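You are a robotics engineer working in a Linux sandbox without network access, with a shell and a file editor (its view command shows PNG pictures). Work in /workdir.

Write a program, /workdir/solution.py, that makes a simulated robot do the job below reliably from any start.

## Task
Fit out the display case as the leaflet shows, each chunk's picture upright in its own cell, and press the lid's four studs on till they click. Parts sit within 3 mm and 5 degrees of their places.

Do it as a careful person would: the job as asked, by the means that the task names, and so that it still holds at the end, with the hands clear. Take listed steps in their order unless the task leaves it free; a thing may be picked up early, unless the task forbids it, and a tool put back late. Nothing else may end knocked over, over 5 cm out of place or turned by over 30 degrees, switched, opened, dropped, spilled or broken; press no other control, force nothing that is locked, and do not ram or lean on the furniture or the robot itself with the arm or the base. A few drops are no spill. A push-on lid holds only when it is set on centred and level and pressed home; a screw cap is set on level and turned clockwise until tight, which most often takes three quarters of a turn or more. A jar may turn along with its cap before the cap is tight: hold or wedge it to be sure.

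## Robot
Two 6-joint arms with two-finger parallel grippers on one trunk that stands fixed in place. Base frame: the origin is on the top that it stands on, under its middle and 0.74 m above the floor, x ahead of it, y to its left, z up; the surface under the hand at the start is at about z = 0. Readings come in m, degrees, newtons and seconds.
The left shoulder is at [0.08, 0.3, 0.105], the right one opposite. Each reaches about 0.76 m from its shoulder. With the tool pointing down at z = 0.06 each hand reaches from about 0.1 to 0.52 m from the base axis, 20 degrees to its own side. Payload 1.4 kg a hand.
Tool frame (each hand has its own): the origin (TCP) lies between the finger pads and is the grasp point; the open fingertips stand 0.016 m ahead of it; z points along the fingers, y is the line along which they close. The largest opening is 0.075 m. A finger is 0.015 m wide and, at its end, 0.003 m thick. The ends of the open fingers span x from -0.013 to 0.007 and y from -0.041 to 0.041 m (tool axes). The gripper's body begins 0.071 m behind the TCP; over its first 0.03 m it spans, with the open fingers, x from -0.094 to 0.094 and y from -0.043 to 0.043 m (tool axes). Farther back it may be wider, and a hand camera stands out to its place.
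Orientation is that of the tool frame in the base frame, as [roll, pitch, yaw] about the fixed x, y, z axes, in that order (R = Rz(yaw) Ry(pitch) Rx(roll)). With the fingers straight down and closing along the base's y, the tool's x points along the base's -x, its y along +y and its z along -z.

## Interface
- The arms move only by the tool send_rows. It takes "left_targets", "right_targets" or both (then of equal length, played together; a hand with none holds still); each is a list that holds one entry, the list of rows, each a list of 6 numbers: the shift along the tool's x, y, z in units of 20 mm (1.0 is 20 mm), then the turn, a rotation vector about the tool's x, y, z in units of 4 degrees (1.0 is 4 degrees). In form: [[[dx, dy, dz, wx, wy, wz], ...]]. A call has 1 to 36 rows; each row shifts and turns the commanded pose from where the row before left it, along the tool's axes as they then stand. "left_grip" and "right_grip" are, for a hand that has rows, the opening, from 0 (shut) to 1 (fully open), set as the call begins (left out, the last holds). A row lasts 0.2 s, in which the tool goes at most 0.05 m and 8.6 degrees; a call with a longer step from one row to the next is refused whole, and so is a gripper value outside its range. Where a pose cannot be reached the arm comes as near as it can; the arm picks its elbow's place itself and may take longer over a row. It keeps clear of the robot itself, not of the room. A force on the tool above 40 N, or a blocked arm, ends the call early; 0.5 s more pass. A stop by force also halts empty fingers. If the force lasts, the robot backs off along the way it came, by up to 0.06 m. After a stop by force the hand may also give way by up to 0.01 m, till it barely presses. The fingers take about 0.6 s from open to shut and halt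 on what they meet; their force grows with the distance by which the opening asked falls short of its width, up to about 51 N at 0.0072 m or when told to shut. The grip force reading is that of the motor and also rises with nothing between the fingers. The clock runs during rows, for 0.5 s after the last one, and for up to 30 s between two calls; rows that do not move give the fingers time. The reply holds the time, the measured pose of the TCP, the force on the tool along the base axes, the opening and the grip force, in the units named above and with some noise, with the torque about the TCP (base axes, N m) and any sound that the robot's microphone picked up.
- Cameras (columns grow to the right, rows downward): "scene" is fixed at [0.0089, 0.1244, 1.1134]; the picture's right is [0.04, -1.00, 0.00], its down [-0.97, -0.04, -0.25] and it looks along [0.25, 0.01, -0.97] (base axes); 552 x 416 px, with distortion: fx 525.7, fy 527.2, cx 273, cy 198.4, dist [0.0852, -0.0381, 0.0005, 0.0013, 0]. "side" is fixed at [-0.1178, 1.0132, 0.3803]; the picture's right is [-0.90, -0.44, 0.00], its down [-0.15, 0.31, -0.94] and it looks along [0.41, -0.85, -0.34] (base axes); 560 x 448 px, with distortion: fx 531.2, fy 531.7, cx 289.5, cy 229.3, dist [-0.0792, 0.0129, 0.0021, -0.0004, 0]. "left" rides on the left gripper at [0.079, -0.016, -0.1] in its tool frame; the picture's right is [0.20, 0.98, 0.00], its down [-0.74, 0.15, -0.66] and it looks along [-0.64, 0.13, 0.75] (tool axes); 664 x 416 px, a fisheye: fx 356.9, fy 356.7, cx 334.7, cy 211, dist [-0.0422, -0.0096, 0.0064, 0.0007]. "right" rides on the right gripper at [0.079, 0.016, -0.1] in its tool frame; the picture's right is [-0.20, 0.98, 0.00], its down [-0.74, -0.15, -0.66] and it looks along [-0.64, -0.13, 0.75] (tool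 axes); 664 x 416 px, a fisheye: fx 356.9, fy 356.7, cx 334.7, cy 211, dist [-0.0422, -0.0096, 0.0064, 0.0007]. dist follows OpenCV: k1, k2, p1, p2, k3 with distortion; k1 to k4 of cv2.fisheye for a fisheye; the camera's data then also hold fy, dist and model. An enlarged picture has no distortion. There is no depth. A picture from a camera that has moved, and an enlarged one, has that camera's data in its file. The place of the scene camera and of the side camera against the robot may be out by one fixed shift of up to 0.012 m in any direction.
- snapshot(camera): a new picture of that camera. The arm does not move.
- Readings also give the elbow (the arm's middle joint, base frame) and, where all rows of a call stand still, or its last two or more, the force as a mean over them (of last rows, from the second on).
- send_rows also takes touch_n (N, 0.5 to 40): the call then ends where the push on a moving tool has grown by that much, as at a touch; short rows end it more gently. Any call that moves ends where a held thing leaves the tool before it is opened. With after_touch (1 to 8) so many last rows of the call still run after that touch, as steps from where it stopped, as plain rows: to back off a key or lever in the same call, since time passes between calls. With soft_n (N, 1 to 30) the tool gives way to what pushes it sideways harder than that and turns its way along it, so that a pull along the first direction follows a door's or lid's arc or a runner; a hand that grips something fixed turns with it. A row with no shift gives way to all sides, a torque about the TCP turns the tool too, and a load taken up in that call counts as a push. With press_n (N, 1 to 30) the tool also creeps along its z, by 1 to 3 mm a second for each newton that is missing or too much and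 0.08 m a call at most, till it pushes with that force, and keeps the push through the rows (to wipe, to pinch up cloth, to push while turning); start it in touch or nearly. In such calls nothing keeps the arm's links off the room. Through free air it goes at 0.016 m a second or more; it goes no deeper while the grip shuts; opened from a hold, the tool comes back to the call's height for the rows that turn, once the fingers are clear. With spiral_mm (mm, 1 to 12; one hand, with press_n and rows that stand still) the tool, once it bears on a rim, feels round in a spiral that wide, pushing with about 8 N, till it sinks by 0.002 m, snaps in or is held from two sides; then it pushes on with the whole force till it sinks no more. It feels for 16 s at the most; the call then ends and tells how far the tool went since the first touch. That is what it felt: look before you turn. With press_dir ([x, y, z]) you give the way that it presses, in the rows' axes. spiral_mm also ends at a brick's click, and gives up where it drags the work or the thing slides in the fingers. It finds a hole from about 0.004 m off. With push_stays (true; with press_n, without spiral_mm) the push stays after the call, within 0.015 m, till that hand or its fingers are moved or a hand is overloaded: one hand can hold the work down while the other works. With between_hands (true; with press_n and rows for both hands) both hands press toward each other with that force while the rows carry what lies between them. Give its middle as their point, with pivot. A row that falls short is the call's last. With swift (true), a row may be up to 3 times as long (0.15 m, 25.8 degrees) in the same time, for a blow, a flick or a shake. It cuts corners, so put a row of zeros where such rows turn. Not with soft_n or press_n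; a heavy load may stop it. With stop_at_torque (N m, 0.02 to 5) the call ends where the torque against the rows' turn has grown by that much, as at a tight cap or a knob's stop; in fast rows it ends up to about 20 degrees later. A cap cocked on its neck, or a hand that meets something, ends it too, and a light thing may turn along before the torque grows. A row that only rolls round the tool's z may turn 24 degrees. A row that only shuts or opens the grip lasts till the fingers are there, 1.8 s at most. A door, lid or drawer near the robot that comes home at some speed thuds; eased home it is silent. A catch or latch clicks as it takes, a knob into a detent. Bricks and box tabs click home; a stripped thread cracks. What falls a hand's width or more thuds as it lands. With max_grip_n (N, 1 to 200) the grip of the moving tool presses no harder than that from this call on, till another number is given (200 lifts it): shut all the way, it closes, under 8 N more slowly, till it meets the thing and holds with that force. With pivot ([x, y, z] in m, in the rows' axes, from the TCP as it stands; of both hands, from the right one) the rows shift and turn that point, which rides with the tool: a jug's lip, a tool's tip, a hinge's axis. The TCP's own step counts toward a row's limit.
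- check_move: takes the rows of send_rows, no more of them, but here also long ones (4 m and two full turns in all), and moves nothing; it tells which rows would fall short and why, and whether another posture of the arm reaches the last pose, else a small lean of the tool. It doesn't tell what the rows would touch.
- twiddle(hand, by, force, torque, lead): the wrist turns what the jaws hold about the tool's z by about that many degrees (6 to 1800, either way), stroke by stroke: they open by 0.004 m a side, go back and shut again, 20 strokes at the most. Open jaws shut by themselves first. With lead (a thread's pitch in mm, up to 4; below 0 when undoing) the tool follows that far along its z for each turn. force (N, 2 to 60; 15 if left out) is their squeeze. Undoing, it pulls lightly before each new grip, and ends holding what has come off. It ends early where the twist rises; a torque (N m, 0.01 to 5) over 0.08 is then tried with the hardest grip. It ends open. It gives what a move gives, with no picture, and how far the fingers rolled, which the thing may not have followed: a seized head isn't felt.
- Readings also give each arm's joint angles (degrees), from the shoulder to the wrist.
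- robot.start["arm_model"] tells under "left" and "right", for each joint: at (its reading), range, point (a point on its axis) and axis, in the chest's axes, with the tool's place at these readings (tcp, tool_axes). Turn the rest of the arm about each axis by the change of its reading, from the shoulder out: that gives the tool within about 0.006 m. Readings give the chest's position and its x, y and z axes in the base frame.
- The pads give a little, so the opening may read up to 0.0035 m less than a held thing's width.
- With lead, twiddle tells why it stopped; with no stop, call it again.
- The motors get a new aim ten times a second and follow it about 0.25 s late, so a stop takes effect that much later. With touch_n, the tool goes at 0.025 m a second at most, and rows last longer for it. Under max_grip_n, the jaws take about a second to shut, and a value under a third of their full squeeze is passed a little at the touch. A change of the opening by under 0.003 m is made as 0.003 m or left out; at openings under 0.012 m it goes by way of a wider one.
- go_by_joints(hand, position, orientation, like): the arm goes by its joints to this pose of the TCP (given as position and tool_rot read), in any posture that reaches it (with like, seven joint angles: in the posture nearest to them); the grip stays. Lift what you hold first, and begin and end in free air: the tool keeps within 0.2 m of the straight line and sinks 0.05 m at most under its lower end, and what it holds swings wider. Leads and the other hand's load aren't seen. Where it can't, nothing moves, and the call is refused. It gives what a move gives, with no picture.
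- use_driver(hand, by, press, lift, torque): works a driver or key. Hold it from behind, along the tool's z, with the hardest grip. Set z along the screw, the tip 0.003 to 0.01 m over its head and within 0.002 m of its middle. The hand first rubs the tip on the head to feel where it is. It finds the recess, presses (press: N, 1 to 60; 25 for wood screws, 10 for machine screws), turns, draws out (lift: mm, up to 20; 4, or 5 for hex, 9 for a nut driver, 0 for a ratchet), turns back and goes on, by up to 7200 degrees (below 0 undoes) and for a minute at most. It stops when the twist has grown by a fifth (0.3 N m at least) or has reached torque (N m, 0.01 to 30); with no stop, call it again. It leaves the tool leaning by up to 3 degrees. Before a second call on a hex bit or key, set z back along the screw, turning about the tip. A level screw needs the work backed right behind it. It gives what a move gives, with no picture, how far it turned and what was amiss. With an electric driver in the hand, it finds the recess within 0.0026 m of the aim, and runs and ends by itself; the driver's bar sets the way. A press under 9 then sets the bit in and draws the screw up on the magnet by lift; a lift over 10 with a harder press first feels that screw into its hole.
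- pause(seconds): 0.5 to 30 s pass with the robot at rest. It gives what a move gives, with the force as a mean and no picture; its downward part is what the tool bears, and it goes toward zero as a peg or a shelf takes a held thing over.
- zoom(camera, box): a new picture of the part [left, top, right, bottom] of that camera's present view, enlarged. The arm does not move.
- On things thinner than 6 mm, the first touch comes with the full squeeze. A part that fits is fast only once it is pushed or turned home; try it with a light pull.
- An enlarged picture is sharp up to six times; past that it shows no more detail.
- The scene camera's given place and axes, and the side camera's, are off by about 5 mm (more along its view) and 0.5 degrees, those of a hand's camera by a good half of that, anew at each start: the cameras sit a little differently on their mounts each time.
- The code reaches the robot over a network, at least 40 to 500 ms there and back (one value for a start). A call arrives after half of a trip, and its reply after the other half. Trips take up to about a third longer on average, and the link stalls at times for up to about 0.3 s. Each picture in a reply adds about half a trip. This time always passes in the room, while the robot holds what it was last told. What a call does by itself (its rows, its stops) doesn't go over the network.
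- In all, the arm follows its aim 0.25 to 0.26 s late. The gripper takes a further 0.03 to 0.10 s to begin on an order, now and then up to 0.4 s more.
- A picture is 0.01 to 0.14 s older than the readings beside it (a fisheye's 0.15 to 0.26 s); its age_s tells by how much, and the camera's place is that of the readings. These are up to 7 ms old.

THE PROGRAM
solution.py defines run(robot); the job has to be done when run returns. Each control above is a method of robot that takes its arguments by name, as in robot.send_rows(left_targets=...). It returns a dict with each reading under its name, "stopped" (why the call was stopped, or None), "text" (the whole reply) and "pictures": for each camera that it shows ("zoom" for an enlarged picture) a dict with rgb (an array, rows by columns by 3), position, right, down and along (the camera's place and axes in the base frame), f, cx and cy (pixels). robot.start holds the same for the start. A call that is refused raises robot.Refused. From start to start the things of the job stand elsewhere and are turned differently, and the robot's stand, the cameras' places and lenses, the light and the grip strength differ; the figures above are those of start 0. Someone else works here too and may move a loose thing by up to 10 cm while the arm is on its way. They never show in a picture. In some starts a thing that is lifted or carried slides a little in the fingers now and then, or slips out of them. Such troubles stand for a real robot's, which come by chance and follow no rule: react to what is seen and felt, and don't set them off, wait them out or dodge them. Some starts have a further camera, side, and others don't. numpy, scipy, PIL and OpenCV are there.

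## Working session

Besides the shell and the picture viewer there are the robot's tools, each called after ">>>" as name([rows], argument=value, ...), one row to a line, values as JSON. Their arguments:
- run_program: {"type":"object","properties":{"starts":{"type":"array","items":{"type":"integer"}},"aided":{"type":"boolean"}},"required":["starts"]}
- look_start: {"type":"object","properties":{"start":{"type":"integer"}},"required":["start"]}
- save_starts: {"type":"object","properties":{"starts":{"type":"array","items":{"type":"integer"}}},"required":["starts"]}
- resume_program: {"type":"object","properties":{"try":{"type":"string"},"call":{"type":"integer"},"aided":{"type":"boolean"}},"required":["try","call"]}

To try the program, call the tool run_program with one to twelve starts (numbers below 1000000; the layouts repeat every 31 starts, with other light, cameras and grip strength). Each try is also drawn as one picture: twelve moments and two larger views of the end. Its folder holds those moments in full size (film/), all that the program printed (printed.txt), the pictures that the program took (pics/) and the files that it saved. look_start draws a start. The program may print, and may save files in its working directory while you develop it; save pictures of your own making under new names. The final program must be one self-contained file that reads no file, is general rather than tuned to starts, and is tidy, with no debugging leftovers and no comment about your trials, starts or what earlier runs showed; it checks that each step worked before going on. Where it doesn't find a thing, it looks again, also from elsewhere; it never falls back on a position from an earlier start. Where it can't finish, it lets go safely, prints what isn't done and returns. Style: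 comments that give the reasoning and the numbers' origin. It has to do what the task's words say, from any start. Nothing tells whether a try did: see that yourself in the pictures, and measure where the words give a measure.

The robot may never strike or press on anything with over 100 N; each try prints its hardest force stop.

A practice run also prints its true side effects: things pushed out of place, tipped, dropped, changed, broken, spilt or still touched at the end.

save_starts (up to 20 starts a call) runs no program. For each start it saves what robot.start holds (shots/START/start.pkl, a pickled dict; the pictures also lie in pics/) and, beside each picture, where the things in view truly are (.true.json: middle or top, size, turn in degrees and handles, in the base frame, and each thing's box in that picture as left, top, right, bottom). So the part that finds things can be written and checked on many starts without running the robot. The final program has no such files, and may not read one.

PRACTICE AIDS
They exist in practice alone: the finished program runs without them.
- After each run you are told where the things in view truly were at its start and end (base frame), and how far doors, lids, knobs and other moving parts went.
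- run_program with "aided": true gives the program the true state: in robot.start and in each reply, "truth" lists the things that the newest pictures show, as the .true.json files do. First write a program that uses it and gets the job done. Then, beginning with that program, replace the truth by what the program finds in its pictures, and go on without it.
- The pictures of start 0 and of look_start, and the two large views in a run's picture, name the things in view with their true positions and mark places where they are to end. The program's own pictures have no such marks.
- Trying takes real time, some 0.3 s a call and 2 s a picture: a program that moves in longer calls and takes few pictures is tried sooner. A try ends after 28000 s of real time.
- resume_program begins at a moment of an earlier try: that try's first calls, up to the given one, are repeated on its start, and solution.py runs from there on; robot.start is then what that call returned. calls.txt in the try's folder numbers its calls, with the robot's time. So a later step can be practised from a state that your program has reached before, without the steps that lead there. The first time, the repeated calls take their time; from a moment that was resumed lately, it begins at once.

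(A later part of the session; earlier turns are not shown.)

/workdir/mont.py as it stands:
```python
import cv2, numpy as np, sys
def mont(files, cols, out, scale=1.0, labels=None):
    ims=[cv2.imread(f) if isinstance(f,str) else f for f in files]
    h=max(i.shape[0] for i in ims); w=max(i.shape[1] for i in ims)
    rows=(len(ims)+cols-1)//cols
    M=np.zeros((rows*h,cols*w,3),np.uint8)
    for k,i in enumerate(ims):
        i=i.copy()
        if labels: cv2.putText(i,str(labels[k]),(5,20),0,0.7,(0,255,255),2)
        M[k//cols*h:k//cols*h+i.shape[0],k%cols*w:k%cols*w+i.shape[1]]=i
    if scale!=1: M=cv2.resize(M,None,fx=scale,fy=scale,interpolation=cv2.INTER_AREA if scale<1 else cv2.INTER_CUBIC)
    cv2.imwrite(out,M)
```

```bash
cd /workdir && awk '$1>=1120 && $1<=1620' runs/039_start88/log.txt | grep -v "in hand" | sed 's/ sd .*//; s/  */ /g; s/_grip//' | cut -c1-190 | head -190
```

```text
1122 384 send l 14 {} [440.8 208.3 64.5] F [1.7, -0.1, -0.5] gap 0.0146 
1123 385 fit#250 case left 1 share 0.88 n 515 d [-0.01 -0.19 -0.06 -0.03 0.06 -0.04]
1125 386 fit#251 pin left 1 share 0.00 n 0 d [0. 0. 0. 0. 0. 0.]
1125 386 fit#252 stud 1 left 1 share 0.72 n 41 d [ 0.19 -0.02 0.44 0.04 0.15 0.72]
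1125 386 line up [-0.41 0.25 11.66 -0.01 0.26 -0.07] 0.47437663979855405
1126 387 send l 4 {} [441. 208.2 63.2] F [0.23, 0.1, -0.33] gap 0.0146 
1130 388 send l 7 {'press_n': 3} [441.1 206.3 55.8] F [-0.01, 0.19, 1.92] gap 0.0146 
1130 388 touch [ 1.82 0.06 3.06 -0.06 -0.66 0.04]
1130 388 sought [ 1.82 0.06 3.06 -0.06 -0.66 0.04]
1136 389 send l 7 {'press_n': 20} [440.3 206.1 53.4] F [0.01, 7.13, 17.89] gap 0.0146 
1141 390 send l 7 {'press_n': 7.14} [440.8 206. 54.9] F [-2.14, 3.44, 8.93] gap 0.0146 
1145 391 send l 7 {'press_n': 2.55} [441. 206. 55.5] F [-2.69, 1.43, 3.91] gap 0.0146 
1151 392 send l 5 {'left': 0.43} [441. 206. 53.3] F [0.31, 0.57, 1.93] gap 0.0316 
1154 393 send l 7 {} [443.6 214.3 96.5] F [0.46, -0.28, -0.58] gap 0.0316 
1155 394 fit#253 case left 1 share 0.86 n 628 d [-0.01 1.08 -0.42 0.12 0.1 0.12]
1156 394 fit#254 stud 1 left 1 share 0.60 n 39 d [-2.68 1.49 -1.95 5.15 1.66 0.81]
1156 394 fit#255 stud 1 left 1 share 0.61 n 40 d [-2.85 1.47 -3.29 5.57 0.08 3.56]
1156 394 LEFT stud 1 [ 0.7 1.4 2.6 2.3 -0.9 0.1] max 3.0 TRUE [-123.5 -136.4 -30.5] yaw 25 tilt 0
1160 395 send l 34 {'left': 0.0} [442.4 210.4 100.5] F [0.06, -0.1, 0.03] gap 0.0 
1160 396 fit#256 case left 1 share 0.89 n 575 d [ 1.19 1.41 0.54 0.06 -0.2 -0.14]
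1161 396 fit#257 stud 1 left 1 share 0.76 n 51 d [ 0.87 0.46 2.08 0.12 -0.04 -0.06]
1162 397 send l 15 {} [444.9 205.3 78.8] F [-0.3, 0.3, -0.1] gap 0.0 
1164 398 fit#258 case left 1 share 0.87 n 547 d [ 1.19 1.94 -0.18 0.1 -0.03 0.21]
1165 399 send l 14 {} [443.2 208.3 76.9] F [-1.1, 0.8, 0.2] gap 0.0 
1166 400 fit#259 case left 1 share 0.84 n 501 d [ 0.11 -0.17 0.41 -0.07 -0. -0.1 ]
1169 401 send l 7 {'press_n': 4} [443.2 208.9 73.1] F [0.24, -0.38, 3.47] gap 0.0 
1169 401 thumb [-0.67 0.9 3.52 0.15 0.02 -0.21]
1174 402 send l 7 {'press_n': 30} [441. 210.6 65. ] F [-2.85, -2.9, 22.56] gap 0.0 heard: snap
1178 403 send l 7 {'press_n': 10.71} [443.2 209.9 70.7] F [-3.65, -2.03, 14.63] gap 0.0 
1182 404 send l 7 {'press_n': 3.83} [443.5 209.9 71.7] F [-2.61, -0.46, 5.82] gap 0.0 
1183 405 send l 6 {} [445. 209.7 98.1] F [-1.04, 0.22, -0.4] gap 0.0 
1184 405 plan stud 2 at [0.29 0.29 0. ] taking 0.00 direct 0.00 left tilt 0 None
1186 406 send l 21 {'left': 0.43} [278.1 296.2 107.3] F [-0.31, -0.18, 0.35] gap 0.0319 
1187 407 fit#260 stud 2 left 1 share 1.00 n 66 d [ 0.1 2.41 -1.28 0.26 0.04 -2.15]
1188 408 send l 8 {} [280.2 298.3 40.1] F [-0.26, -0.45, 0.59] gap 0.0319 
1189 409 fit#261 stud 2 left 1 share 0.99 n 67 d [ 0.99 0.68 -0.94 0.03 -0.06 -1.51]
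1190 410 fit#262 stud 2 left 1 share 0.92 n 86 d [ 0.01 0.21 0.46 -0.02 -0.09 -2.99]
1191 411 send l 6 {} [279.7 298.8 18.6] F [-0.13, -0.63, 0.74] gap 0.0319 
1192 412 send l 4 {} [278.9 298.6 18.8] F [0.99, 0.26, -0.09] gap 0.0319 
1192 412 at grasp [ 0.29 0.29 1.13 -0.28 0.11 0.09]
1194 413 send l 5 {'left': 0.0} [279. 299.4 18.6] F [-0.12, -0.1, 0.27] gap 0.0149 
1197 414 send l 11 {} [281. 300.3 105.1] F [0.48, -0.12, -1.16] gap 0.0149 
1200 415 send l 7 {} [169. 221.8 107.2] F [0.54, -0.41, -0.19] gap 0.0149 
1201 416 fit#263 case left 1 share 0.94 n 344 d [ 0.41 -1.35 0.64 -0.26 0. -0.08]
1202 417 fit#264 pin left 1 share 0.81 n 36 d [-0.26 0.15 0.32 -0.01 0.07 -0.01]
1202 417 fit#265 stud 2 left 1 share 0.85 n 43 d [ 1.12 0.26 -1.19 -0.13 0.59 1.93]
1204 418 send l 5 {} [163.4 221.8 87.9] F [0.67, -0.04, 0.15] gap 0.0149 
1206 419 fit#266 case left 1 share 0.96 n 281 d [ 1.23 -0.5 0.09 -0.16 0.08 0.02]
1207 420 fit#267 pin left 1 share 0.78 n 32 d [ 1.54 0.02 -0.86 0.04 -0.05 0.02]
1207 420 fit#268 stud 2 left 1 share 0.94 n 47 d [ 0.12 -0.03 0.05 -0.07 0.13 1.46]
1211 421 send l 15 {} [165.7 222.2 70.7] F [-0.6, 0.9, -1.8] gap 0.0149 
1213 422 fit#269 case left 1 share 0.96 n 267 d [ 0.95 0.11 0.33 -0.2 0.1 0.21]
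1215 423 fit#270 pin left 1 share 0.00 n 0 d [0. 0. 0. 0. 0. 0.]
1215 423 fit#271 stud 2 left 1 share 0.91 n 45 d [-0.01 -0.02 -0.04 -0.04 0.19 1.5 ]
1215 423 line up [-0.62 0.11 11.78 0.02 -0.28 0.47] 0.6948539898229338
1218 424 send l 14 {} [167. 220.9 72.1] F [-0.1, -0.6, -0.4] gap 0.0149 
1219 425 fit#272 case left 1 share 0.96 n 265 d [ 0.2 -0.43 0.12 -0.12 0.15 0.04]
1221 426 fit#273 pin left 1 share 0.00 n 0 d [0. 0. 0. 0. 0. 0.]
1221 426 fit#274 stud 2 left 1 share 0.90 n 44 d [-0.02 0.01 0.04 -0.05 0.14 0.76]
1221 426 line up [ 0.92 -0.47 13.18 0.06 0.03 -0.13] 0.7885701859027096
1225 427 send l 14 {} [166.7 221.8 71.7] F [-0.7, -0.4, -0.1] gap 0.0149 
1226 428 fit#275 case left 1 share 0.97 n 265 d [ 0.75 0.56 0.22 -0.18 0.17 0.18]
1227 429 fit#276 pin left 1 share 0.00 n 0 d [0. 0. 0. 0. 0. 0.]
1227 429 fit#277 stud 2 left 1 share 0.89 n 44 d [-0.04 -0.01 0.05 0. 0.09 0.61]
1227 429 line up [ 0.29 -0.07 12.81 -0.15 -0.14 -0.11] 0.2787710851026157
1229 430 send l 4 {} [165.5 221.6 69.8] F [0.64, -0.06, 0.12] gap 0.0149 
1232 431 send l 7 {'press_n': 3} [166.1 221.7 64.1] F [0.16, 0.11, 0.34] gap 0.0149 
1232 431 touch [ 0.01 -0.39 5.25 -0.18 -0.17 -0.07]
1277 432 send l 7 {'press_n': 8, 'spiral_mm': 6} [167.1 220.7 61.2] F [0.98, -0.54, 8.45] gap 0.0149 the left tool went since the first touch: [0.0009, -0.0002, 0.0]
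1282 433 send l 7 {'press_n': 2.86} [167.2 220.8 61.6] F [-0.28, 1.49, 3.96] gap 0.0149 
1282 433 sought [ 0.63 -0.72 2.37 0.93 2.1 -0.58]
1287 434 send l 7 {'press_n': 20} [166.9 220.8 59.6] F [2.35, 1.4, 19.15] gap 0.0149 heard: snap
1293 435 send l 7 {'press_n': 7.14} [167.1 220.5 60. ] F [-0.33, 2.79, 7.27] gap 0.0149 
1299 436 send l 7 {'press_n': 2.55} [167.2 220.4 60.1] F [-1.12, 3.55, 3.06] gap 0.0149 
1305 437 send l 5 {'left': 0.43} [172. 217. 58.5] F [-0.34, 1.62, 0.77] gap 0.0319 
1307 438 send l 8 {} [179.7 209.9 104.2] F [-0.21, 0.4, -0.9] gap 0.0319 
1309 439 fit#278 case left 1 share 0.92 n 379 d [-0.25 0.14 0.21 -0.19 0.03 -0.13]
1309 439 fit#279 stud 2 left 1 share 0.99 n 66 d [-0.54 1.4 -1.39 -1.2 -1.52 0.3 ]
1309 439 LEFT stud 2 [-0.4 -0.4 0.7 0.3 1.5 -0.5] max 0.9 TRUE [-0. 0.8 9.5] yaw -54 tilt 0
1309 439 plan stud 3 at [ 0.56 0.55 -0. ] taking 1.90 direct 2.83 left tilt 30 None
1312 440 send l 19 {'left': 0.43} [505.5 549.5 94.4] F [-1.16, -0.59, -0.13] gap 0.0319 
1313 441 fit#280 stud 3 left 1 share 0.90 n 63 d [-0.59 -0.25 -4.41 -0.21 0.42 2.97]
1314 442 send l 8 {} [534.5 547.6 35.5] F [-2.08, -1.26, 0.2] gap 0.0319 
1315 443 fit#281 stud 3 left 1 share 0.99 n 73 d [ 2.9 -1.89 -1.99 -0.05 -0.01 -4.6 ]
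1316 444 fit#282 stud 3 left 1 share 0.98 n 89 d [ 1.3 0.49 -0.77 0.18 0.06 1.85]
1317 445 send l 6 {} [548.8 547.1 17.5] F [0.27, 0.12, 0.65] gap 0.0319 
1318 446 send l 4 {} [548.3 548.4 16.8] F [-1.77, -1.26, 0.01] gap 0.0319 
1318 446 at grasp [-1.33 -0.56 0.61 -0.22 0.13 -0. ]
1320 447 send l 5 {'left': 0.0} [548.8 549. 17. ] F [-0.72, -0.47, 0.54] gap 0.0146 
1324 448 send l 10 {} [509.8 550.2 87.7] F [2.49, 1.28, -0.1] gap 0.0146 
1335 449 send l 24 {} [149.6 92.6 104.5] F [0.36, -0.79, 0.06] gap 0.0146 
1337 450 fit#283 case left 1 share 0.66 n 393 d [ 0.83 -1.12 0.25 -0.99 0.17 -0.09]
1338 450 fit#284 case left 1 share 0.67 n 399 d [ 0.74 -1.44 0.5 -1.39 0.13 -0.22]
1340 451 fit#285 pin left 1 share 0.84 n 37 d [ 1.05 1.31 1.19 -0.17 -0.04 0.05]
1340 451 fit#286 stud 3 left 1 share 0.97 n 50 d [ 0.5 -0.03 -1.19 0.59 0.16 1.3 ]
1342 452 send l 5 {} [166.9 89.9 88.8] F [-0.4, -0.6, 0.6] gap 0.0146 
1344 453 fit#287 case left 1 share 0.61 n 359 d [ 0.93 1.44 0.08 -0.55 0.08 0.27]
1344 453 fit#288 case left 1 share 0.60 n 355 d [ 0.66 0.96 0.34 -0.9 0.1 0.12]
1345 454 fit#289 pin left 1 share 0.87 n 41 d [ 0.09 -0.32 0.88 -0.16 -0.01 0. ]
1345 454 fit#290 stud 3 left 1 share 0.85 n 51 d [ 0.45 0.09 -0.25 0.64 0.21 0.83]
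1351 455 send l 15 {} [167.3 90.4 73.1] F [0.2, 1.2, -0.4] gap 0.0146 
1352 456 fit#291 case left 1 share 0.61 n 324 d [ 0.54 0.44 0.02 -0.58 0.07 0.15]
1352 456 fit#292 case left 1 share 0.60 n 317 d [ 0.13 -0.25 0.37 -0.94 0.09 -0.03]
1354 457 fit#293 pin left 1 share 0.73 n 21 d [ 0.77 -0.17 0.16 -0.07 -0.04 0.05]
1354 457 fit#294 stud 3 left 1 share 0.78 n 43 d [ 0.24 0.03 -0.11 0.51 0.14 0.74]
1354 457 line up [-0.7 -0.83 13. -0.01 0.35 -0.34] 0.8774706500764919
1359 458 send l 14 {} [168. 90.4 73.2] F [-0.9, -0.9, -0.8] gap 0.0146 
1360 459 fit#295 case left 1 share 0.57 n 298 d [ 0.33 0.2 0.59 -0.58 0.04 0.06]
1361 459 fit#296 case left 1 share 0.58 n 298 d [ 0.01 -0.4 0.91 -0.91 0.03 -0.15]
1362 460 fit#297 pin left 1 share 0.76 n 21 d [ 0.35 0.16 0.44 -0.08 -0.03 0.03]
1362 460 fit#298 stud 3 left 1 share 0.78 n 43 d [ 0.15 0.01 -0.07 0.4 0.11 0.76]
1362 460 line up [-0.28 -1.14 12.78 -0.22 -0.1 0.09] 1.157955519038859
1367 461 send l 14 {} [168.3 90.9 73. ] F [0.7, 1.0, -1.1] gap 0.0146 
1369 462 fit#299 case left 1 share 0.61 n 320 d [-0.32 -0.27 -0.1 -0.42 0.11 0.02]
1369 462 fit#300 case left 1 share 0.59 n 306 d [-0.66 -0.88 0.23 -0.7 0.1 -0.18]
1371 463 fit#301 pin left 1 share 0.78 n 20 d [-0.26 -0.14 -0.01 -0.03 0.01 -0.01]
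1371 463 fit#302 stud 3 left 1 share 0.80 n 45 d [0.05 0.01 0.01 0.32 0.04 0.54]
1371 463 line up [ 0.68 -0.2 12.56 0.1 0.02 -0.06] 0.6952044501880178
1373 464 send l 4 {} [167.3 91.1 70.8] F [0.39, 0.42, 0.39] gap 0.0146 
1378 465 send l 7 {'press_n': 3} [167.2 91.4 69.7] F [-0.48, 0.24, 4.13] gap 0.0146 
1378 465 touch [-0.38 0.18 9.33 0.32 0.1 -0.19]
1417 466 send l 7 {'press_n': 8, 'spiral_mm': 6} [164.6 90. 64.8] F [-0.92, 0.63, 8.25] gap 0.0146 stopped in row 7 (left hand): it sank and bears again, or is held from two sides; the comma
1422 467 send l 7 {'press_n': 2.86} [164.5 89.8 64.5] F [0.35, 0.58, 3.73] gap 0.0146 
1422 467 sought [-1.91 -0.9 3.88 1.39 -3.44 0.51]
1429 468 send l 7 {'press_n': 20} [165.4 91.4 61.1] F [-4.48, 1.08, 19.18] gap 0.0146 heard: snap
1434 469 send l 7 {'press_n': 7.14} [165.2 90.7 62.7] F [-1.47, 2.42, 7.89] gap 0.0146 
1440 470 send l 7 {'press_n': 2.55} [165.1 90.5 62.9] F [-0.38, 2.1, 3.37] gap 0.0146 
1442 471 send l 5 {'left': 0.43} [163.9 90.3 62.1] F [-0.38, 0.6, 0.55] gap 0.0325 
1443 472 send l 7 {} [151.2 89.6 99.9] F [0.56, 0.25, -0.72] gap 0.0325 
1444 473 fit#303 case left 1 share 0.49 n 423 d [ 0.06 -1.83 0.09 -0.57 0.09 -0.26]
1444 473 fit#304 case left 1 share 0.49 n 423 d [-0.13 -1.95 0.15 -0.73 0.13 -0.29]
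1445 473 fit#305 case left 1 share 0.49 n 419 d [22.4 18.55 -0.12 -0.36 0.02 9.18]
1445 473 fit#306 case left 1 share 0.14 n 135 d [ 2.3 -14.82 -0.09 0. 0.07 4.92]
1445 473 fit#307 case left 1 share 0.15 n 95 d [15.89 -1.58 -0.08 0.04 0.04 -0.87]
1445 473 fit#308 case left 1 share 0.14 n 30 d [-55.71 1.63 -0.26 0.02 0.02 -5.07]
1445 473 fit#309 case left 1 share 0.20 n 127 d [-22.76 9.08 0.58 -0.1 -0.05 4.93]
1445 473 fit#310 case left 1 share 0.20 n 136 d [15.97 27.77 -0.15 -0.02 0.02 -1.22]
1449 474 send l 24 {} [-103.7 481.5 165. ] F [-0.26, 0.47, 0.59] gap 0.0325 
1450 475 fit#311 case scene 1 share 0.35 n 292 d [ 10.19 -31.07 -0.06 0.01 0.01 2.18]
1450 475 fit#312 case scene 1 share 0.61 n 312 d [ 4.04 -28.57 -0.13 0.01 0.01 -1.95]
1451 475 fit#313 case scene 1 share 0.12 n 119 d [ -7.69 -10.3 -0.03 0. 0. 3.15]
1451 475 fit#314 case scene 1 share 0.53 n 408 d [ -7.67 -28.45 -0.04 0.01 0.01 2.04]
1451 475 fit#315 case scene 1 share 0.47 n 60 d [31.92 1.34 -0.08 0.02 0. -2.36]
1451 475 fit#316 case scene 1 share 0.35 n 64 d [-5.88 1.54 -0.01 0. 0.01 1.56]
1451 475 SETBACK#3 the case was not where it had been @ install place check_seated sight
1451 475 plan stud 4 at [ 0.27 0.56 -0. ] taking 0.00 direct 0.00 left tilt 0 None
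1454 476 send l 24 {'left': 0.43} [263.1 557.8 105.4] F [-0.08, -0.59, -0.04] gap 0.0325 
1455 477 fit#317 stud 4 left 1 share 1.00 n 66 d [-0.28 -0.64 -1.52 -0.15 0.18 -2.04]
1457 478 send l 8 {} [261.9 558.3 40.6] F [-0.49, -0.26, 0.3] gap 0.0325 
1458 479 fit#318 stud 4 left 1 share 1.00 n 69 d [ 1.19 0.22 -0.31 0.09 -0.03 -4.78]
1459 480 fit#319 stud 4 left 1 share 0.94 n 88 d [-0.56 0.05 1.32 0.25 0.16 -3.66]
1460 481 send l 6 {} [264.3 558. 20.6] F [-0.29, -0.25, 0.77] gap 0.0325 
1460 481 at grasp [-0.56 -1. 0.12 0.02 -0.16 0.57]
1462 482 send l 5 {'left': 0.0} [264.4 557.9 19.9] F [-0.81, -0.84, 0.12] gap 0.0146 
1465 483 send l 11 {} [265.5 558.8 103.1] F [-0.07, 0.24, -0.95] gap 0.0146 
1470 484 send l 16 {} [368.2 79.3 107.1] F [0.75, -0.65, -0.02] gap 0.0146 
1471 485 fit#320 case left 1 share 0.59 n 488 d [ 1.71 0.99 0.53 -0.15 -0.06 -0.41]
1471 485 fit#321 case left 1 share 0.59 n 486 d [ 1.73 0.84 0.69 -0.27 0.04 -0.36]
1473 486 fit#322 pin left 1 share 0.09 n 4 d [-2.28 -1.6 -1.07 0.07 0.24 -0.29]
1473 486 fit#323 stud 4 left 1 share 0.94 n 46 d [ 0.54 -0.03 0.08 -0.04 1.18 -0.21]
1475 487 send l 5 {} [371.2 83.7 82.2] F [0.39, -0.43, 0.51] gap 0.0146 
1476 488 fit#324 case left 1 share 0.68 n 518 d [ 0.98 0.35 0.24 -0.09 0.04 0.08]
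1476 488 fit#325 case left 1 share 0.69 n 518 d [ 0.96 0.27 0.31 -0.16 0.14 0.12]
1478 489 fit#326 pin left 1 share 0.02 n 1 d [ 0.4 1.13 0.47 -0.01 -0.07 0.12]
1478 489 fit#327 stud 4 left 1 share 0.90 n 44 d [-0.03 -0.06 0.08 -0.07 0.7 -0.3 ]
1481 490 send l 14 {} [373.6 83.5 66. ] F [0.2, 0.5, -0.8] gap 0.0146 
1482 491 fit#328 case left 1 share 0.76 n 508 d [ 0.07 -0.75 0.65 -0.18 0.1 -0.2 ]
1484 492 fit#329 pin left 1 share 0.00 n 0 d [0. 0. 0. 0. 0. 0.]
1484 492 fit#330 stud 4 left 1 share 0.80 n 39 d [-0.4 -0.06 0.79 -0.06 0.13 -0.57]
1484 492 line up [ 2.51 -2.21 11.58 -0.33 -0.47 -0.22] 2.81269067027364
1487 493 send l 14 {} [371.4 80.9 68.1] F [-1.1, 0.7, 0.3] gap 0.0146 
1488 494 fit#331 case left 1 share 0.71 n 493 d [ 0.01 -0.62 0.07 -0.11 0.05 -0.16]
1490 495 fit#332 pin left 1 share 0.00 n 0 d [0. 0. 0. 0. 0. 0.]
1490 495 fit#333 stud 4 left 1 share 0.85 n 40 d [-0.05 -0.02 -0.11 -0.11 0.46 0.06]
1490 495 line up [-0.18 -0.75 13.64 -0.2 0.31 0.15] 0.6931485652666939
1492 496 send l 4 {} [371.1 82. 65.8] F [0.01, 0.14, 0.36] gap 0.0146 
1494 497 send l 7 {'press_n': 3} [370.2 82.1 57.1] F [0.43, -0.26, 0.47] gap 0.0146 
1494 497 touch [ 0.53 0.78 2.67 -0.02 0.31 0.25]
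1494 497 sought [ 0.53 0.78 2.67 -0.02 0.31 0.25]
1499 498 send l 7 {'press_n': 20} [369.6 81.5 53.3] F [0.96, 2.57, 17.38] gap 0.0146 
1504 499 send l 7 {'press_n': 7.14} [369.6 80.9 54.4] F [-0.55, 2.75, 8.88] gap 0.0146 
1508 500 send l 7 {'press_n': 2.55} [369.7 80.8 54.8] F [-1.25, 1.7, 3.79] gap 0.0146 
1512 501 send l 5 {'left': 0.43} [370.3 80.5 53.6] F [-0.85, 1.11, 1.65] gap 0.0316 
1515 502 send l 8 {} [371.5 80.5 98.7] F [-0.25, 0.18, -0.71] gap 0.0316 
1516 503 fit#334 case left 1 share 0.63 n 505 d [ 0.21 -0.17 0.42 -0.08 -0.02 -0.12]
1516 503 fit#335 case left 1 share 0.63 n 503 d [ 0.22 -0.24 0.5 -0.12 0.03 -0.11]
1516 503 fit#336 stud 4 left 1 share 0.80 n 53 d [ 1.92 -0. -1.12 0.12 -2.68 -0.72]
1516 503 LEFT stud 4 [ 0. 0.8 0.5 -0.3 0.1 -0.1] max 0.8 TRUE [-18.5 67.9 9.5] yaw -79 tilt 0
1517 504 send l 4 {'left': 0.0} [370.5 83.6 98.4] F [2.13, -1.87, 0.46] gap 0.0 
1518 505 fit#337 case left 1 share 0.64 n 505 d [ 0.63 -0.14 0.08 -0.17 -0.02 0.19]
```

```bash
cd /workdir && cat src/70_room.py
```

```text
# ---------------------------------------------------------------- the room: looking, and keeping clear

class Thing(Frame):
    """A thing on the table. How it is searched for: stencil, the height and reach of that, the grid's
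    pitch, the turns to try, and the share of its outline that must show for it to count as seen."""

    stencil, level, reach, pitch, yaws, enough = None, 0.0, 0.2, 5 * MM, (0.0,), 0.55
    vague = 1.2         # how far off the stencil's best place may be, in pitches
    least = 20          # with fewer edge points, a find may be a stretch of some other thing
    lie = upright = None
    favour = 0.05       # the lead in that share that it is given for being upright
    handled = False     # once it has been handled, it may lie in any way and on anything

    def __init__(self, belief, name, shape):
        super().__init__(belief, belief, np.eye(4), np.eye(6))
        self.name, self.shape, self.known, self.in_doubt = name, shape, False, False

    def rest_at(self, T, shift, angle, lie=None):
        """Believe it to rest at about T. If that is on the mat, its height and lean are certain."""
        if lie:
            self.lie, self.shape = lie, lie.shape
        height, lean = 0.2 * MM, 0.001
        if carry(T, self.shape.corners)[:, 2].min() > MM or np.abs(T[2, :3]).max() < np.cos(DEG):
            across = np.sqrt(self.shape.radius ** 2 - (self.shape.high - self.shape.middle) ** 2)
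            height, lean = 5 * MM, np.minimum(8 * MM / across, (3 if self.lie is self.upright else 10) * DEG)
        self.reset(self.belief, T, in_own_axes(T, spread([shift, shift, height], [0, 0, angle])) + spread(0, lean))

    def guesses(self, picture, area):
        return sweep(picture, self.stencil, self.level, self.reach, self.pitch, self.yaws, area)

    def homes(self):
        """Poses in or on other things where it may have stayed."""
        return []

    def could_be(self, picture, T, share, others):
        """Whether it may truly lie at T, among these other solids, if that share of its outline shows there."""
        return True

    def confirm(self, picture):
        """Settle what its outline leaves open."""

    def surroundings(self):
        return self.T[:2, 3] + np.array([[-1], [1]]) * (0.15 + self.reach)


class Case(Thing):
    stencil, level, yaws, least = staticmethod(case_stencil), RIM, np.arange(0, 180, 4) * DEG, 120
    enough = 0.5

    def guesses(self, picture, area):
        """From above it looks the same either way round, so its front is taken to face as it did."""
        return [T if T[:3, 0] @ self.T[:3, 0] > 0 else T @ HALF_TURN for T in super().guesses(picture, area)]


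class Rack(Thing):
    stencil, level, pitch, yaws, enough = staticmethod(rack_stencil), 0.0325, 4 * MM, np.arange(0, 360, 5) * DEG, 0.5
    least = 60

    def guesses(self, picture, area):
        """But for the long divider's ends, it looks the same the other way round."""
        for T in super().guesses(picture, area):
            yield from (T, T @ standing(0, RACK_SEATS[3][1, 3], np.pi))


class Pin(Thing):
    least = 10


class Leaflet(Thing):
    stencil, reach, yaws, enough, vague = staticmethod(leaflet_stencil), 0.25, np.arange(-40, 41, 2) * DEG, 0.52, 4
    least = 60

    def guesses(self, picture, area):
        """The foot of the back wall looks much the same, but has no mat beyond its ends."""
        back = mat_bounds(picture)[1, 0]
        return [T for T in super().guesses(picture, area) if T[0, 3] < back - 0.05]


# The robot's own fixed parts: each arm's foot plate with the space over it that the robot refuses
# to enter, each arm's column, and the camera mast between them.
FEET = [base * [1, 1, 0] for base in BASES.values()]
FIXTURES = [(Shape([(box((-40, 40), (-102, 102), (0, 4)), HIDING), (box((-27, 27), (-95, 95), (0, 45)), HIDING),
                    (column(0.036, 0, 0.06), HIDING), (column(0.056, 0.06, 0.145), HIDING)]), pose(foot)) for foot in FEET]
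FIXTURES += [(Shape([(column(0.052, 0, 0.06), HIDING)]), np.eye(4))]
PLATES = Shape([(box((-35, 35), (-100, 100), (0, 2)) + foot, STEEL) for foot in FEET] +
               [(column(0.036, 0, 0.1) + foot, HIDING) for foot in FEET],
               [loop(rectangle(0.035, 0.1, 2 * MM) + foot, 4 * MM) for foot in FEET])
MAST = Shape([(box((-250, 35), (-32, 32), (0, 800)), HIDING)]), np.eye(4)       # it leans back within this
FOLDED = np.array([-55, 146, 25, 0, 0]) * DEG       # all joints but the swing: low and short, so it hides little


def lookouts():
    """Postures from which a hand's camera overlooks the table, either aslant or straight down."""
    postures = []
    for reach in 0.18, 0.27, 0.36:
        q = joints_for("left", pose(BASES["left"] + [reach, 0, 0.03], about(1, np.pi)))
        for swing, wrist in itertools.product(range(-130, 131, 13), [(0, 0), (0, 90), (0, -90), (-30, 90), (30, -90)]):
            postures.append(np.r_[swing * DEG, q[1:4], np.radians(wrist)])
    return np.array(postures)


LOOKOUTS = lookouts()


def way_points(side, ends):
    """Postures by which a way between these two may lead: each of them lifted or folded, and others scattered between
    them, both as they come and drawn in, with the hand hanging down."""
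    rng = np.random.default_rng(0)
    scattered = ends[0] + np.outer(np.clip(rng.uniform(-0.2, 1.2, 300), 0, 1), ends[1] - ends[0])
    scattered[::3, 1:4] = LOOKOUTS[rng.integers(len(LOOKOUTS), size=100), 1:4]
    scattered += rng.standard_normal((300, 6)) * rng.uniform(0.1, 0.9, (300, 1)) * [0.4, 0.4, 0.4, 0.4, 0.2, 0.8]
    lifted = joints_for(side, shifted(tool_pose(side, ends), 0.04 * UP))
    q = np.vstack([lifted, np.c_[ends[:, 0], [FOLDED] * 2], scattered])
    return q[((q > LOWEST + 0.04) & (q < HIGHEST - 0.04)).all(1) & (q[:, 2] > 0.5)]


class Room:
    def __init__(self, robot):
        self.robot, self.belief = robot, Belief()
        self.arms = [Arm(robot, side, self.belief) for side in BASES]
        self.lenses = {name: Picture(robot.start["pictures"][name], name) for name in ("scene", *BASES)}
        self.cameras = {arm.side: arm.camera for arm in self.arms}
        self.cameras["scene"] = Frame(self.belief, self.belief, self.lenses["scene"].T, spread([0.007, 0.007, 0.01], 0.6 * DEG))
        self.things, self.mat = [], None

    # ---- pictures

    def picture(self, camera, box=None):
        if box is None:
            result = Picture(self.robot.snapshot(camera=camera)["pictures"][camera], camera)
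        else:
            result = Picture(self.robot.zoom(camera=camera, box=[int(v) for v in box])["pictures"]["zoom"], camera)
        result.T = self.cameras[camera].T
        trace("picture", result)
        return result

    def close_up(self, camera, points):
        """A picture enlarged to these points of the room, as far as they are in view."""
        lens = self.lenses[camera]
        uv = lens.project(carry(inverse(self.cameras[camera].T), points)).reshape(-1, 2)
        size = np.array([lens.width, lens.height])
        low, high = np.clip(uv.min(0) - 12, 0, size), np.clip(uv.max(0) + 12, 0, size)
        return self.picture(camera, np.r_[low, high] if (high - low > 20).all() else None)

    def sharp_scene(self):
        whole = self.picture("scene")
        size = np.array([whole.width, whole.height])
        boxes = [np.r_[np.maximum(size * cell // 3 - 6, 0), np.minimum(size * (cell + 1) // 3 + 6, size)]
                 for cell in np.array(list(np.ndindex(3, 3)))]
        return mosaic(whole, [self.picture("scene", box) for box in boxes])

    def calibrate_camera(self, arm):
        """Find how a hand's camera sits from where it sees the open fingers."""
        guess, J = self.belief.between(arm.camera, arm)
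        fit = fit_edges(self.lenses[arm.side], FingerOutline(arm.gap), guess, J @ self.belief.cov @ J.T)
        if fit.share > 0.4:
            self.belief.learn(J, fit, spread(0.15 * MM, 0.15 * DEG))

    def calibrate_scene_camera(self, picture):
        """Find how it sits from where it sees the arms' foot plates. If it stands low, half a degree of
        tilt would misplace the wall at the far end of the mat by several centimetres."""
        guess, J = self.belief.between(self.cameras["scene"], self.belief)
        arms = [solid for arm in self.arms for solid in arm.solids()]
        fit = fit_edges(picture, PLATES, guess, J @ self.belief.cov @ J.T, lambda T: [(shape, T @ at) for shape, at in arms])
        trace("plates", fit.share, fit.count, as_six(inverse(guess) @ fit.T) / U_)
        if fit.share > 0.5 and fit.count > 25:
            self.belief.learn(J, fit, spread(0.7 * MM, 0.15 * DEG))
        picture.T = self.cameras["scene"].T

    # ---- measuring and finding

    def solids(self, without=(), arms=()):
        return (FIXTURES + [(thing.shape, thing.T) for thing in self.things if thing.known and thing not in without] +
                [solid for arm in arms for solid in arm.solids()])

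    def hidden(self, camera, points, solids):
        view = inverse(self.cameras[camera].T)
        X = carry(view, points)
        return cast([(shape, view @ T) for shape, T in solids], unit(X))[0] < np.linalg.norm(X, axis=1)

    def hand_of(self, frame):
        while frame is not self.belief and frame not in self.arms:
            frame = frame.parent
        return frame

    def fit(self, thing, picture, cov):
        """Fit a thing about where it is believed to be. What stands or rides with it shifts along with it."""
        view = inverse(self.cameras[picture.camera].T)
        guess = view @ thing.T
        along = [other for other in self.things
                 if other.known and other is not thing and self.hand_of(other) is self.hand_of(thing)]
        fixed = [(shape, view @ T) for shape, T in self.solids(along + [thing], self.arms * picture.shows_arms)]
        along = [(other.shape, inverse(thing.T) @ other.T) for other in along]
        fit = thing.shape.fit(picture, guess, cov + spread(0.05 * MM, 0.02 * DEG),
                              lambda T: fixed + [(shape, T @ offset) for shape, offset in along])
        trace("fit", thing, [picture], guess, cov, fit, fixed + [(shape, fit.T @ offset) for shape, offset in along])
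        return fit

    def doubt(self, thing, fit, picture):
        """The error that a fit has however good it looks. Blur and my sizes misplace an edge a little,
        which in a small thing makes a large error of distance and tilt."""
        eye = inverse(fit.T)[:3, 3] - thing.shape.middle
        share = 0.001 + (0.05 * MM + thing.shape.smear * length(eye) / picture.focal[0]) / thing.shape.high[0]
        return spread(0.1 * MM, share * np.array([2, 2, 0.5])) + np.pad(np.outer(eye, eye) * share ** 2, (0, 3))

    def measure(self, thing, picture, *slacks):
        """Refine a thing's pose from a picture; False if it is not seen. It may have moved by the first slack or,
        if that gives no good fit, by the next; the arm may then also be further off than was thought."""
        camera, tried = self.cameras[picture.camera], []
        _, J = self.belief.between(camera, thing)
        arms = [arm for arm in self.arms if (arm is camera.parent) != (arm is self.hand_of(thing))]
        astray = sum(J[:, arm.span][:, :6] @ J[:, arm.span][:, :6].T for arm in arms)
        for k, slack in enumerate(slacks):
            fit = self.fit(thing, picture, 2 * J @ self.belief.cov @ J.T + slack + astray * ((0.2 + 0.6 * k) * DEG) ** 2)
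            needed = max(tried[0][2].count if tried else 0, 1)      # a wider fit must not win by hiding its edges
            tried.append((fit.share * min(fit.count / needed, fit.count >= thing.least / 2) - 0.07 * k, k, fit))
            if max(tried)[0] > thing.enough + 0.2:
                break
        share, k, fit = max(tried)
        if share < thing.enough:
            return False
        doubt = self.doubt(thing, fit, picture)
        self.belief.loosen(thing, slacks[k])
        for arm, angle in itertools.product(arms, (0.1, 0.2, 0.3, 0.5)):
            if self.belief.surprise(J, fit, doubt) > 3.5:
                trace("surprise", self.belief.surprise(J, fit, doubt))
                arm.loosen(angle * DEG)
        trace("measured", self, thing, camera, fit, doubt)
        self.belief.learn(J, fit, doubt)
        return True

    def let_down(self, thing, shape, T):
        """The pose in which a thing of this shape, let down level from over T, comes to rest on what is under it."""
        middle, level = carry(T, shape.middle) * [1, 1, 0], np.arange(0, 0.06, 0.5 * MM)
        foot = (shape.spread_points(0.85) - shape.middle) @ T[:3, :3].T * [1, 1, 0]
        columns, heights = middle + foot[:, None] + level[:, None] * UP, np.zeros(len(foot))
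        for other, place in self.solids([thing])[len(FIXTURES):]:
            heights = np.maximum(heights, (level * (other.clearance(place, columns) <= 0)).max(1))
        steepest = 0.6 if shape.radius > 0.05 else 0
        *slope, height = linprog([0, 0, 1], -(foot + UP), -heights, bounds=[(-steepest, steepest)] * 2 + [(0, 1)]).x
        return pose(middle + height * UP, turn(np.arctan([slope[1], -slope[0], 0]))) @ shifted(T, -middle)

    def rests(self, thing, shape, T, eye):
        """A thing that seems to lie on the mat at T may also lie nearer to the eye, on top of something."""
        sight, rests = eye - carry(T, shape.middle), [T]
        for height in 0, RIM:
            for _ in range(2):
                rest = self.let_down(thing, shape, shifted(T, sight * [1, 1, 0] * height / sight[2]))
                height = (carry(rest, shape.middle) - carry(T, shape.middle))[2]
            if all(np.abs(rest - earlier).max() > 0.006 for earlier in rests):
                rests.append(rest)
        core, others = shape.spread_points(0.6), self.solids([thing])[len(FIXTURES):]
        return [rest for rest in rests if all(other.clearance(place, carry(rest, core)).min() > -MM for other, place in others)]

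    def on_mat(self, T):
        return ((T[:2, 3] > self.mat[0]) & (T[:2, 3] < self.mat[1] + 0.03)).all()

    def guesses(self, thing, picture, area):
        """Where a picture may show a thing: each time a picture to judge by, a pose, a lie and how vague the turn is."""

        def enlarged(T):
            if not thing.handled or picture.camera != "scene":
                return picture
            return self.close_up("scene", carry(T, thing.shape.corners)[:, None] + box((-30, 30), (-30, 30), (0, 20)))

        def best(count, spots, others):         # leaving out what is just a detail of one of the others
            behind = ((T, picture.on_level(picture.pixel([T[:3, 3] + thing.level * UP]), 5 * MM)) for T in spots)
            return itertools.islice((T for T, point in behind if self.on_mat(T) and not self.hidden(picture.camera, point, others)[0]), count)

        narrow, small = min(thing.reach, np.ptp(thing.shape.corners[:, 1])) < 0.05, thing.shape.radius < 0.05
        others = self.solids([thing], self.arms * picture.shows_arms)
        for T in [*thing.homes(), *best(2 if thing.handled else 6, thing.guesses(picture, area), others if narrow else [])]:
            yield enlarged(T), T, thing.upright, 3 * DEG
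        if thing.handled:
            parts = self.solids([other for other in self.things if other is thing or not other.lie], self.arms)
            for spot in best(3, thing.fallen_spots(picture, area), parts if small else []):
                view = enlarged(spot)
                for T, lie, vague in thing.lies_at(spot):
                    yield from ((view, rest, lie, vague) for rest in self.rests(thing, lie.shape, T, picture.T[:3, 3]))

    def choose(self, thing, guesses):
        """Believe a thing to lie as in that of these guesses which fits its picture best; False if none fits."""
        before, tried = (thing.parent, thing.local, thing.lie, thing.shape, self.belief.cov.copy()), []
        for picture, guess, lie, vague in guesses:
            camera = self.cameras[picture.camera]
            thing.rest_at(guess, 0.1, 1.0, lie)
            G, J = self.belief.between(camera, thing)
            ray = unit(inverse(G)[:3, 3])       # the guess tells the direction in which it lies, and its turn
            told = np.pad(np.eye(3) - np.outer(ray, ray), (0, 3)) / (thing.vague * thing.pitch) ** 2
            told[3:, 3:] = np.outer(guess[2, :3], guess[2, :3]) / vague ** 2
            fit = self.fit(thing, picture, np.linalg.inv(np.linalg.inv(J @ self.belief.cov @ J.T) + told))
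            picture.T, T = camera.T, camera.T @ fit.T
            fits = fit.share >= thing.enough and fit.count >= thing.least
            if fits and self.on_mat(T) and thing.could_be(picture, T, fit.share, self.solids([thing])[len(FIXTURES):]):
                merit = fit.count / (fit.count / fit.share + 2 * thing.least * thing.handled)      # a few points prove little
                tried.append((merit + thing.favour * (lie is thing.upright), len(tried), picture, guess, lie, J, fit))
            else:
                tried.append((0, len(tried)))
            if len(tried) % 2 == 0 and max(tried)[0] > thing.enough + thing.favour + 0.15 and not thing.handled:
                break
        if not tried or not max(tried)[0]:
            thing.parent, thing.local, thing.lie, thing.shape, self.belief.cov = before
            return False
        _, _, picture, guess, lie, J, fit = max(tried)
        thing.rest_at(guess, 0.1, 1.0, lie)
        self.belief.learn(J, fit, self.doubt(thing, fit, picture))
        thing.known, thing.in_doubt, picture.T = True, thing.handled, self.cameras[picture.camera].T
        thing.confirm(picture)
        trace("found", self, thing)
        return True

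    def find(self, thing, picture, area=TABLE):
        """Search a picture for a thing that lies somewhere on the table."""
        picture.T = self.cameras[picture.camera].T
        return self.choose(thing, list(self.guesses(thing, picture, area)))

    # ---- keeping clear

    def clearance(self, arm, q, gap, load=None, without=(), beside=None):
        """For each row of joint angles, the least distance of the arm from anything else. load is (thing, its pose
        in the hand); the things in without do not count; beside lists solids to go by instead of the other arm's."""
        balls = hand_balls(arm.side, gap)
        if load:
            thing, held = load
            points = np.vstack([thing.shape.corners[::1 + len(thing.shape.corners) // 24], thing.shape.edges[::5, :3]])
            balls = np.vstack([balls, np.c_[carry(held, points), np.zeros(len(points))]])
            without = [*without, thing]
        T = tool_pose(arm.side, q)
        hand = balls[:, :3] @ T[:, :3, :3].transpose(0, 2, 1) + T[:, None, :3, 3]
        limbs, thickness = limb_balls(arm.side, q)
        points, radii = np.concatenate([hand, limbs[:, 3:]], 1), np.r_[balls[:, 3], thickness[3:]]
        # The table, and the walls that stand along the mat's far and right edges.
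        room = np.minimum(points[..., 2], np.minimum(self.mat[1, 0] - points[..., 0], points[..., 1] - self.mat[0, 1]) - 0.01)
        for shape, place in [MAST] + self.solids(without) + (self.other(arm).solids() if beside is None else beside):
            room = np.minimum(room, shape.clearance(place, points) - shape.berth)
        own = np.linalg.norm(hand[:, :, None] - limbs[:, None, :5], axis=3) - thickness[:5] - balls[:, 3:]
        return np.minimum((room - radii).min(1), own.min((1, 2)) - 0.01)

    def route(self, arm, goal, gap):
        """A clear path of joint angles: straight if that will do, else a short one by way of other postures (A* search)."""
        load, ends = arm.load and (arm.load, arm.load.local), np.array([arm.joints, goal])
        room = self.clearance(arm, ends, gap, load)

        def clear(q):       # two centimetres of room, but near either end no more than there is at that end
            needed = np.minimum(0.02, (room - 2 * MM + 0.03 * np.abs(q[:, None] - ends).max(2)).min(1))
            return self.clearance(arm, q, gap, load) >= needed

        stops = way_points(arm.side, ends)
        stops = np.vstack([ends, stops[clear(stops)]])
        legs = np.linalg.norm(stops[:, None] - stops, axis=2)
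        paths, untried = {0: ends[:0]}, np.full(legs.shape, np.inf)     # untried: the length of the path that a leg would end
        untried[0, 1:] = legs[0, 1:]
        for _ in range(1500):
            a, b = np.unravel_index((untried + 1.4 * legs[1]).argmin(), legs.shape)
            so_far, untried[a, b] = untried[a, b], np.inf
            if np.isinf(so_far):
                break
            leg = np.linspace(stops[a], stops[b], int(np.abs(stops[b] - stops[a]).max() / (3 * DEG)) + 3)
            if clear(leg[::4]).all() and clear(leg).all():
                paths[b], untried[b] = np.vstack([paths[a], leg]), so_far + legs[b]
                untried[:, list(paths)] = np.inf
            if 1 in paths:
                return paths[1]
        arm.shunned.append(goal)
        raise Setback(f"no clear way for the {arm.side} arm")

    def other(self, arm):
        return self.arms[arm is self.arms[0]]

    def make_way(self, arm, goal):
        """Have the other arm folded away, well clear of where this one is to go."""
        other, there = self.other(arm), arm.solids(goal)
        folded = np.abs(other.q[1:] - FOLDED).max() < 0.2
        if not other.load and (not folded or self.clearance(other, other.joints[None], other.gap, beside=there)[0] < 0.03):
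            self.park(other, clear_of=there)

    def may_go(self, arm, *poses):
        self.make_way(arm, joints_for(arm.side, poses[0]))
        return arm.allows(*poses)

    def travel(self, arm, goal, gap=None):
        self.make_way(arm, goal)
        arm.follow(self.route(arm, goal, max(arm.gap, gap or 0)), gap=gap)

    def park(self, arm, keep_in_view=None, clear_of=()):
        """Fold an arm away, swung to where it hides the fewest of these points from the scene camera."""
        outward = np.sign(BASES[arm.side][1])
        postures = np.array([np.r_[swing * outward * DEG, FOLDED] for swing in (10, 0, -15, 40, -35, 70, 100, 130)])
        room = self.clearance(arm, postures, arm.gap, beside=[*self.other(arm).solids(), *clear_of])
        postures = postures[room >= min(0.03, room.max())]
        if keep_in_view is not None:
            postures = sorted(postures, key=lambda q: self.hidden("scene", keep_in_view, arm.solids(q)).sum())
        for posture in postures:
            if np.abs(arm.joints - posture).max() < 0.1:
                return
            with contextlib.suppress(Setback):
                return arm.follow(self.route(arm, posture, arm.gap))
        raise Setback(f"no room to fold the {arm.side} arm")

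    def look_from_elsewhere(self, points, facing=None, arms=None):
        """Bring a hand's camera to where it sees most of these points (of faces with these normals).
        Gives its picture and which points it shows; no picture if none can be seen."""
        views = []
        for arm in arms or self.arms:
            postures = LOOKOUTS[self.clearance(arm, LOOKOUTS, arm.gap, beside=[]) > 0.025]
            lens, hand = self.lenses[arm.side], [(hand_shape(WIDEST), inverse(arm.camera.local))]
            pixels = lens.grid(8)       # to show whole, a small part must lie some 24 pixels clear of the fingers
            free = np.isinf(cast(hand, lens.rays(pixels.reshape(-1, 2)))[0]).reshape(pixels.shape[:2])
            free = cv2.erode(np.uint8(free), np.ones((7, 7))).T
            for q, T in zip(postures, tool_pose(arm.side, postures) @ arm.camera.local):
                X, toward = carry(inverse(T), points), unit(T[:3, 3] - points)
                uv, distance = lens.project(X), np.linalg.norm(X, axis=1)
                square = (toward * (UP if facing is None else facing)).sum(1)
                shows = lens.inside(uv, 30) & (square > 0.4) & (distance < 0.42)
                shows[shows] = free[tuple(np.int32(uv[shows].T / 8))]
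                views.append(((shows * (1 + square - distance)).sum(), arm, q, shows))
        for worth, arm, q, shows in sorted(views, key=lambda view: -view[0])[:5]:
            if worth > 0:
                with contextlib.suppress(Setback):
                    self.travel(arm, q, None if arm.load else WIDEST)
                    return self.picture(arm.side), shows
        return None, None

    def overview(self):
        """A sharp picture of the whole table, put together from two postures of the arms so that they hide little."""
        first = self.sharp_scene()
        if self.mat is None:
            self.mat = mat_bounds(first)
        arms = [solid for arm in self.arms for solid in arm.solids()]
        points, _, shows = from_above(first, 0, 0.02, self.mat)
        unseen = points[shows][self.hidden("scene", points[shows], arms)]
        for arm in self.arms:
            self.park(arm, unseen)
        second = self.sharp_scene()
        pixels = first.grid(8)
        ground = first.on_level(pixels.reshape(-1, 2), 0)
        covered = self.hidden("scene", ground, [solid for arm in self.arms for solid in arm.solids()])
        covered = cv2.dilate(np.float32(covered).reshape(pixels.shape[:2]), np.ones((5, 5)))
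        covered *= ~self.hidden("scene", ground, arms).reshape(covered.shape)
        blend = cv2.resize(cv2.blur(covered, (3, 3)), (first.width, first.height))[..., None]
        second.rgb, second.shows_arms = second.rgb + blend * (first.rgb - second.rgb), False
        trace("overview", self, second)
        return second
```

```bash
cd /workdir && export OMP_NUM_THREADS=1 PYTHONPATH=.:$PYTHONPATH && cat fits.py | head -50; python3 fits.py 039_start88 303 305 312 314 C2
```

```text
import sys,pickle,cv2,glob
from mont import mont
def load(run):
    f=open(glob.glob(f'runs/{run}/fits.pkl')[0],'rb'); D={}
    try:
        while True: x=pickle.load(f); D[x[0]]=x
    except EOFError: return D
if __name__=='__main__':
    ims=[];lab=[];H=330; cols=3
    for a in sys.argv[1:]:
        if a.startswith('H'): H=int(a[1:])
        elif a.startswith('C'): cols=int(a[1:])
        elif '_' in a: D=load(a); r=a.split('start')[1]
        else:
            for j in D[int(a)][2]:
                i=cv2.imdecode(j,1); ims.append(cv2.resize(i,(i.shape[1]*H//i.shape[0],H),interpolation=cv2.INTER_AREA)); lab.append(f'{r} #{a} '+D[int(a)][1])
    mont(ims,min(cols,len(ims)),'v/a.png',1,lab)
```

View /workdir/v/a.png

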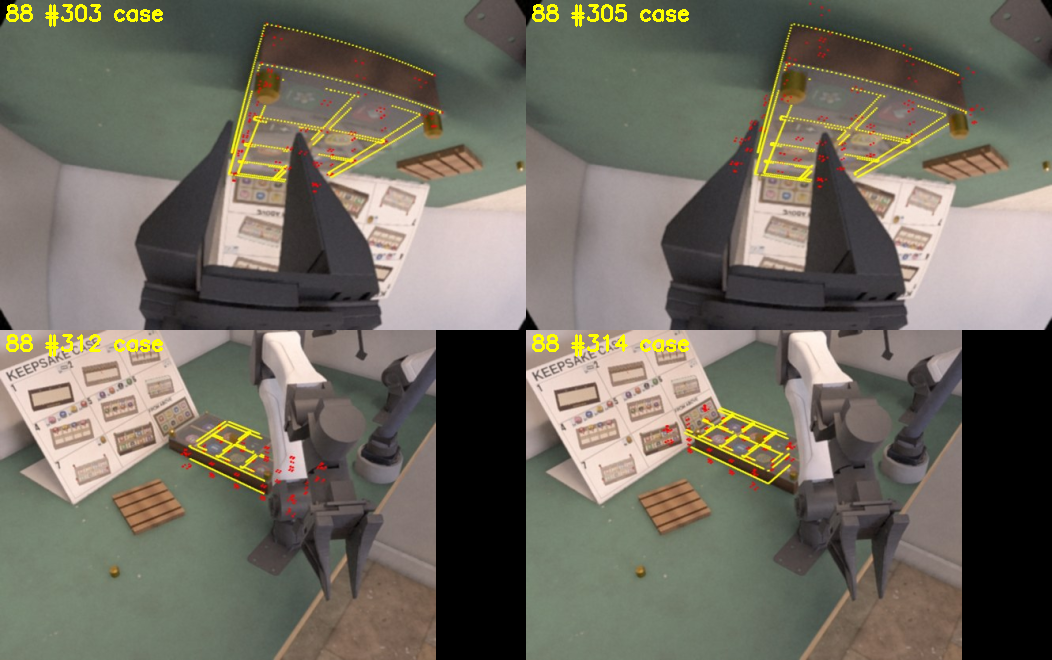

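```bash
cd /workdir && grep -l "the case was not" runs/*/log.txt; for d in runs/03[2-9]_*; do awk -v d=$d '/LEFT lid/{on=1} /fit#[0-9]+ case (left|right)/{s=$0; sub(/.*share /,"",s); s=s+0; if(on){if(m==""||s<m)m=s; n++} else if (seen) {if(m0==""||s<m0)m0=s}} /plan long/{seen=1} END{if(n)printf "%s %.2f %.2f\n", d, m0, m}' $d/log.txt; done | sort -k3 -n | head -20
```

```text
runs/017_start7/log.txt
runs/018_start1/log.txt
runs/018_start7/log.txt
runs/020_start0/log.txt
runs/027_start20/log.txt
runs/028_start25/log.txt
runs/032_start6/log.txt
runs/035_start1/log.txt
runs/035_start55/log.txt
runs/035_start68/log.txt
runs/035_start71/log.txt
runs/037_start85/log.txt
runs/039_start87/log.txt
runs/039_start88/log.txt
runs/035_start1 0.00 0.00
runs/035_start55 0.00 0.00
runs/035_start68 0.00 0.00
runs/039_start88 0.67 0.14
runs/039_start87 0.74 0.18
runs/036_start73 0.67 0.24
runs/035_start6 0.00 0.60
runs/037_start78 0.76 0.63
runs/039_start91 0.78 0.68
runs/039_start93 0.72 0.69
runs/037_start80 0.73 0.70
runs/037_start85 0.11 0.70
runs/037_start73 0.70 0.72
runs/037_start86 0.71 0.72
runs/039_start97 0.64 0.73
runs/039_start94 0.41 0.75
runs/036_start76 0.73 0.76
runs/037_start82 0.71 0.76
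runs/036_start74 0.71 0.77
runs/036_start71 0.77 0.78
```

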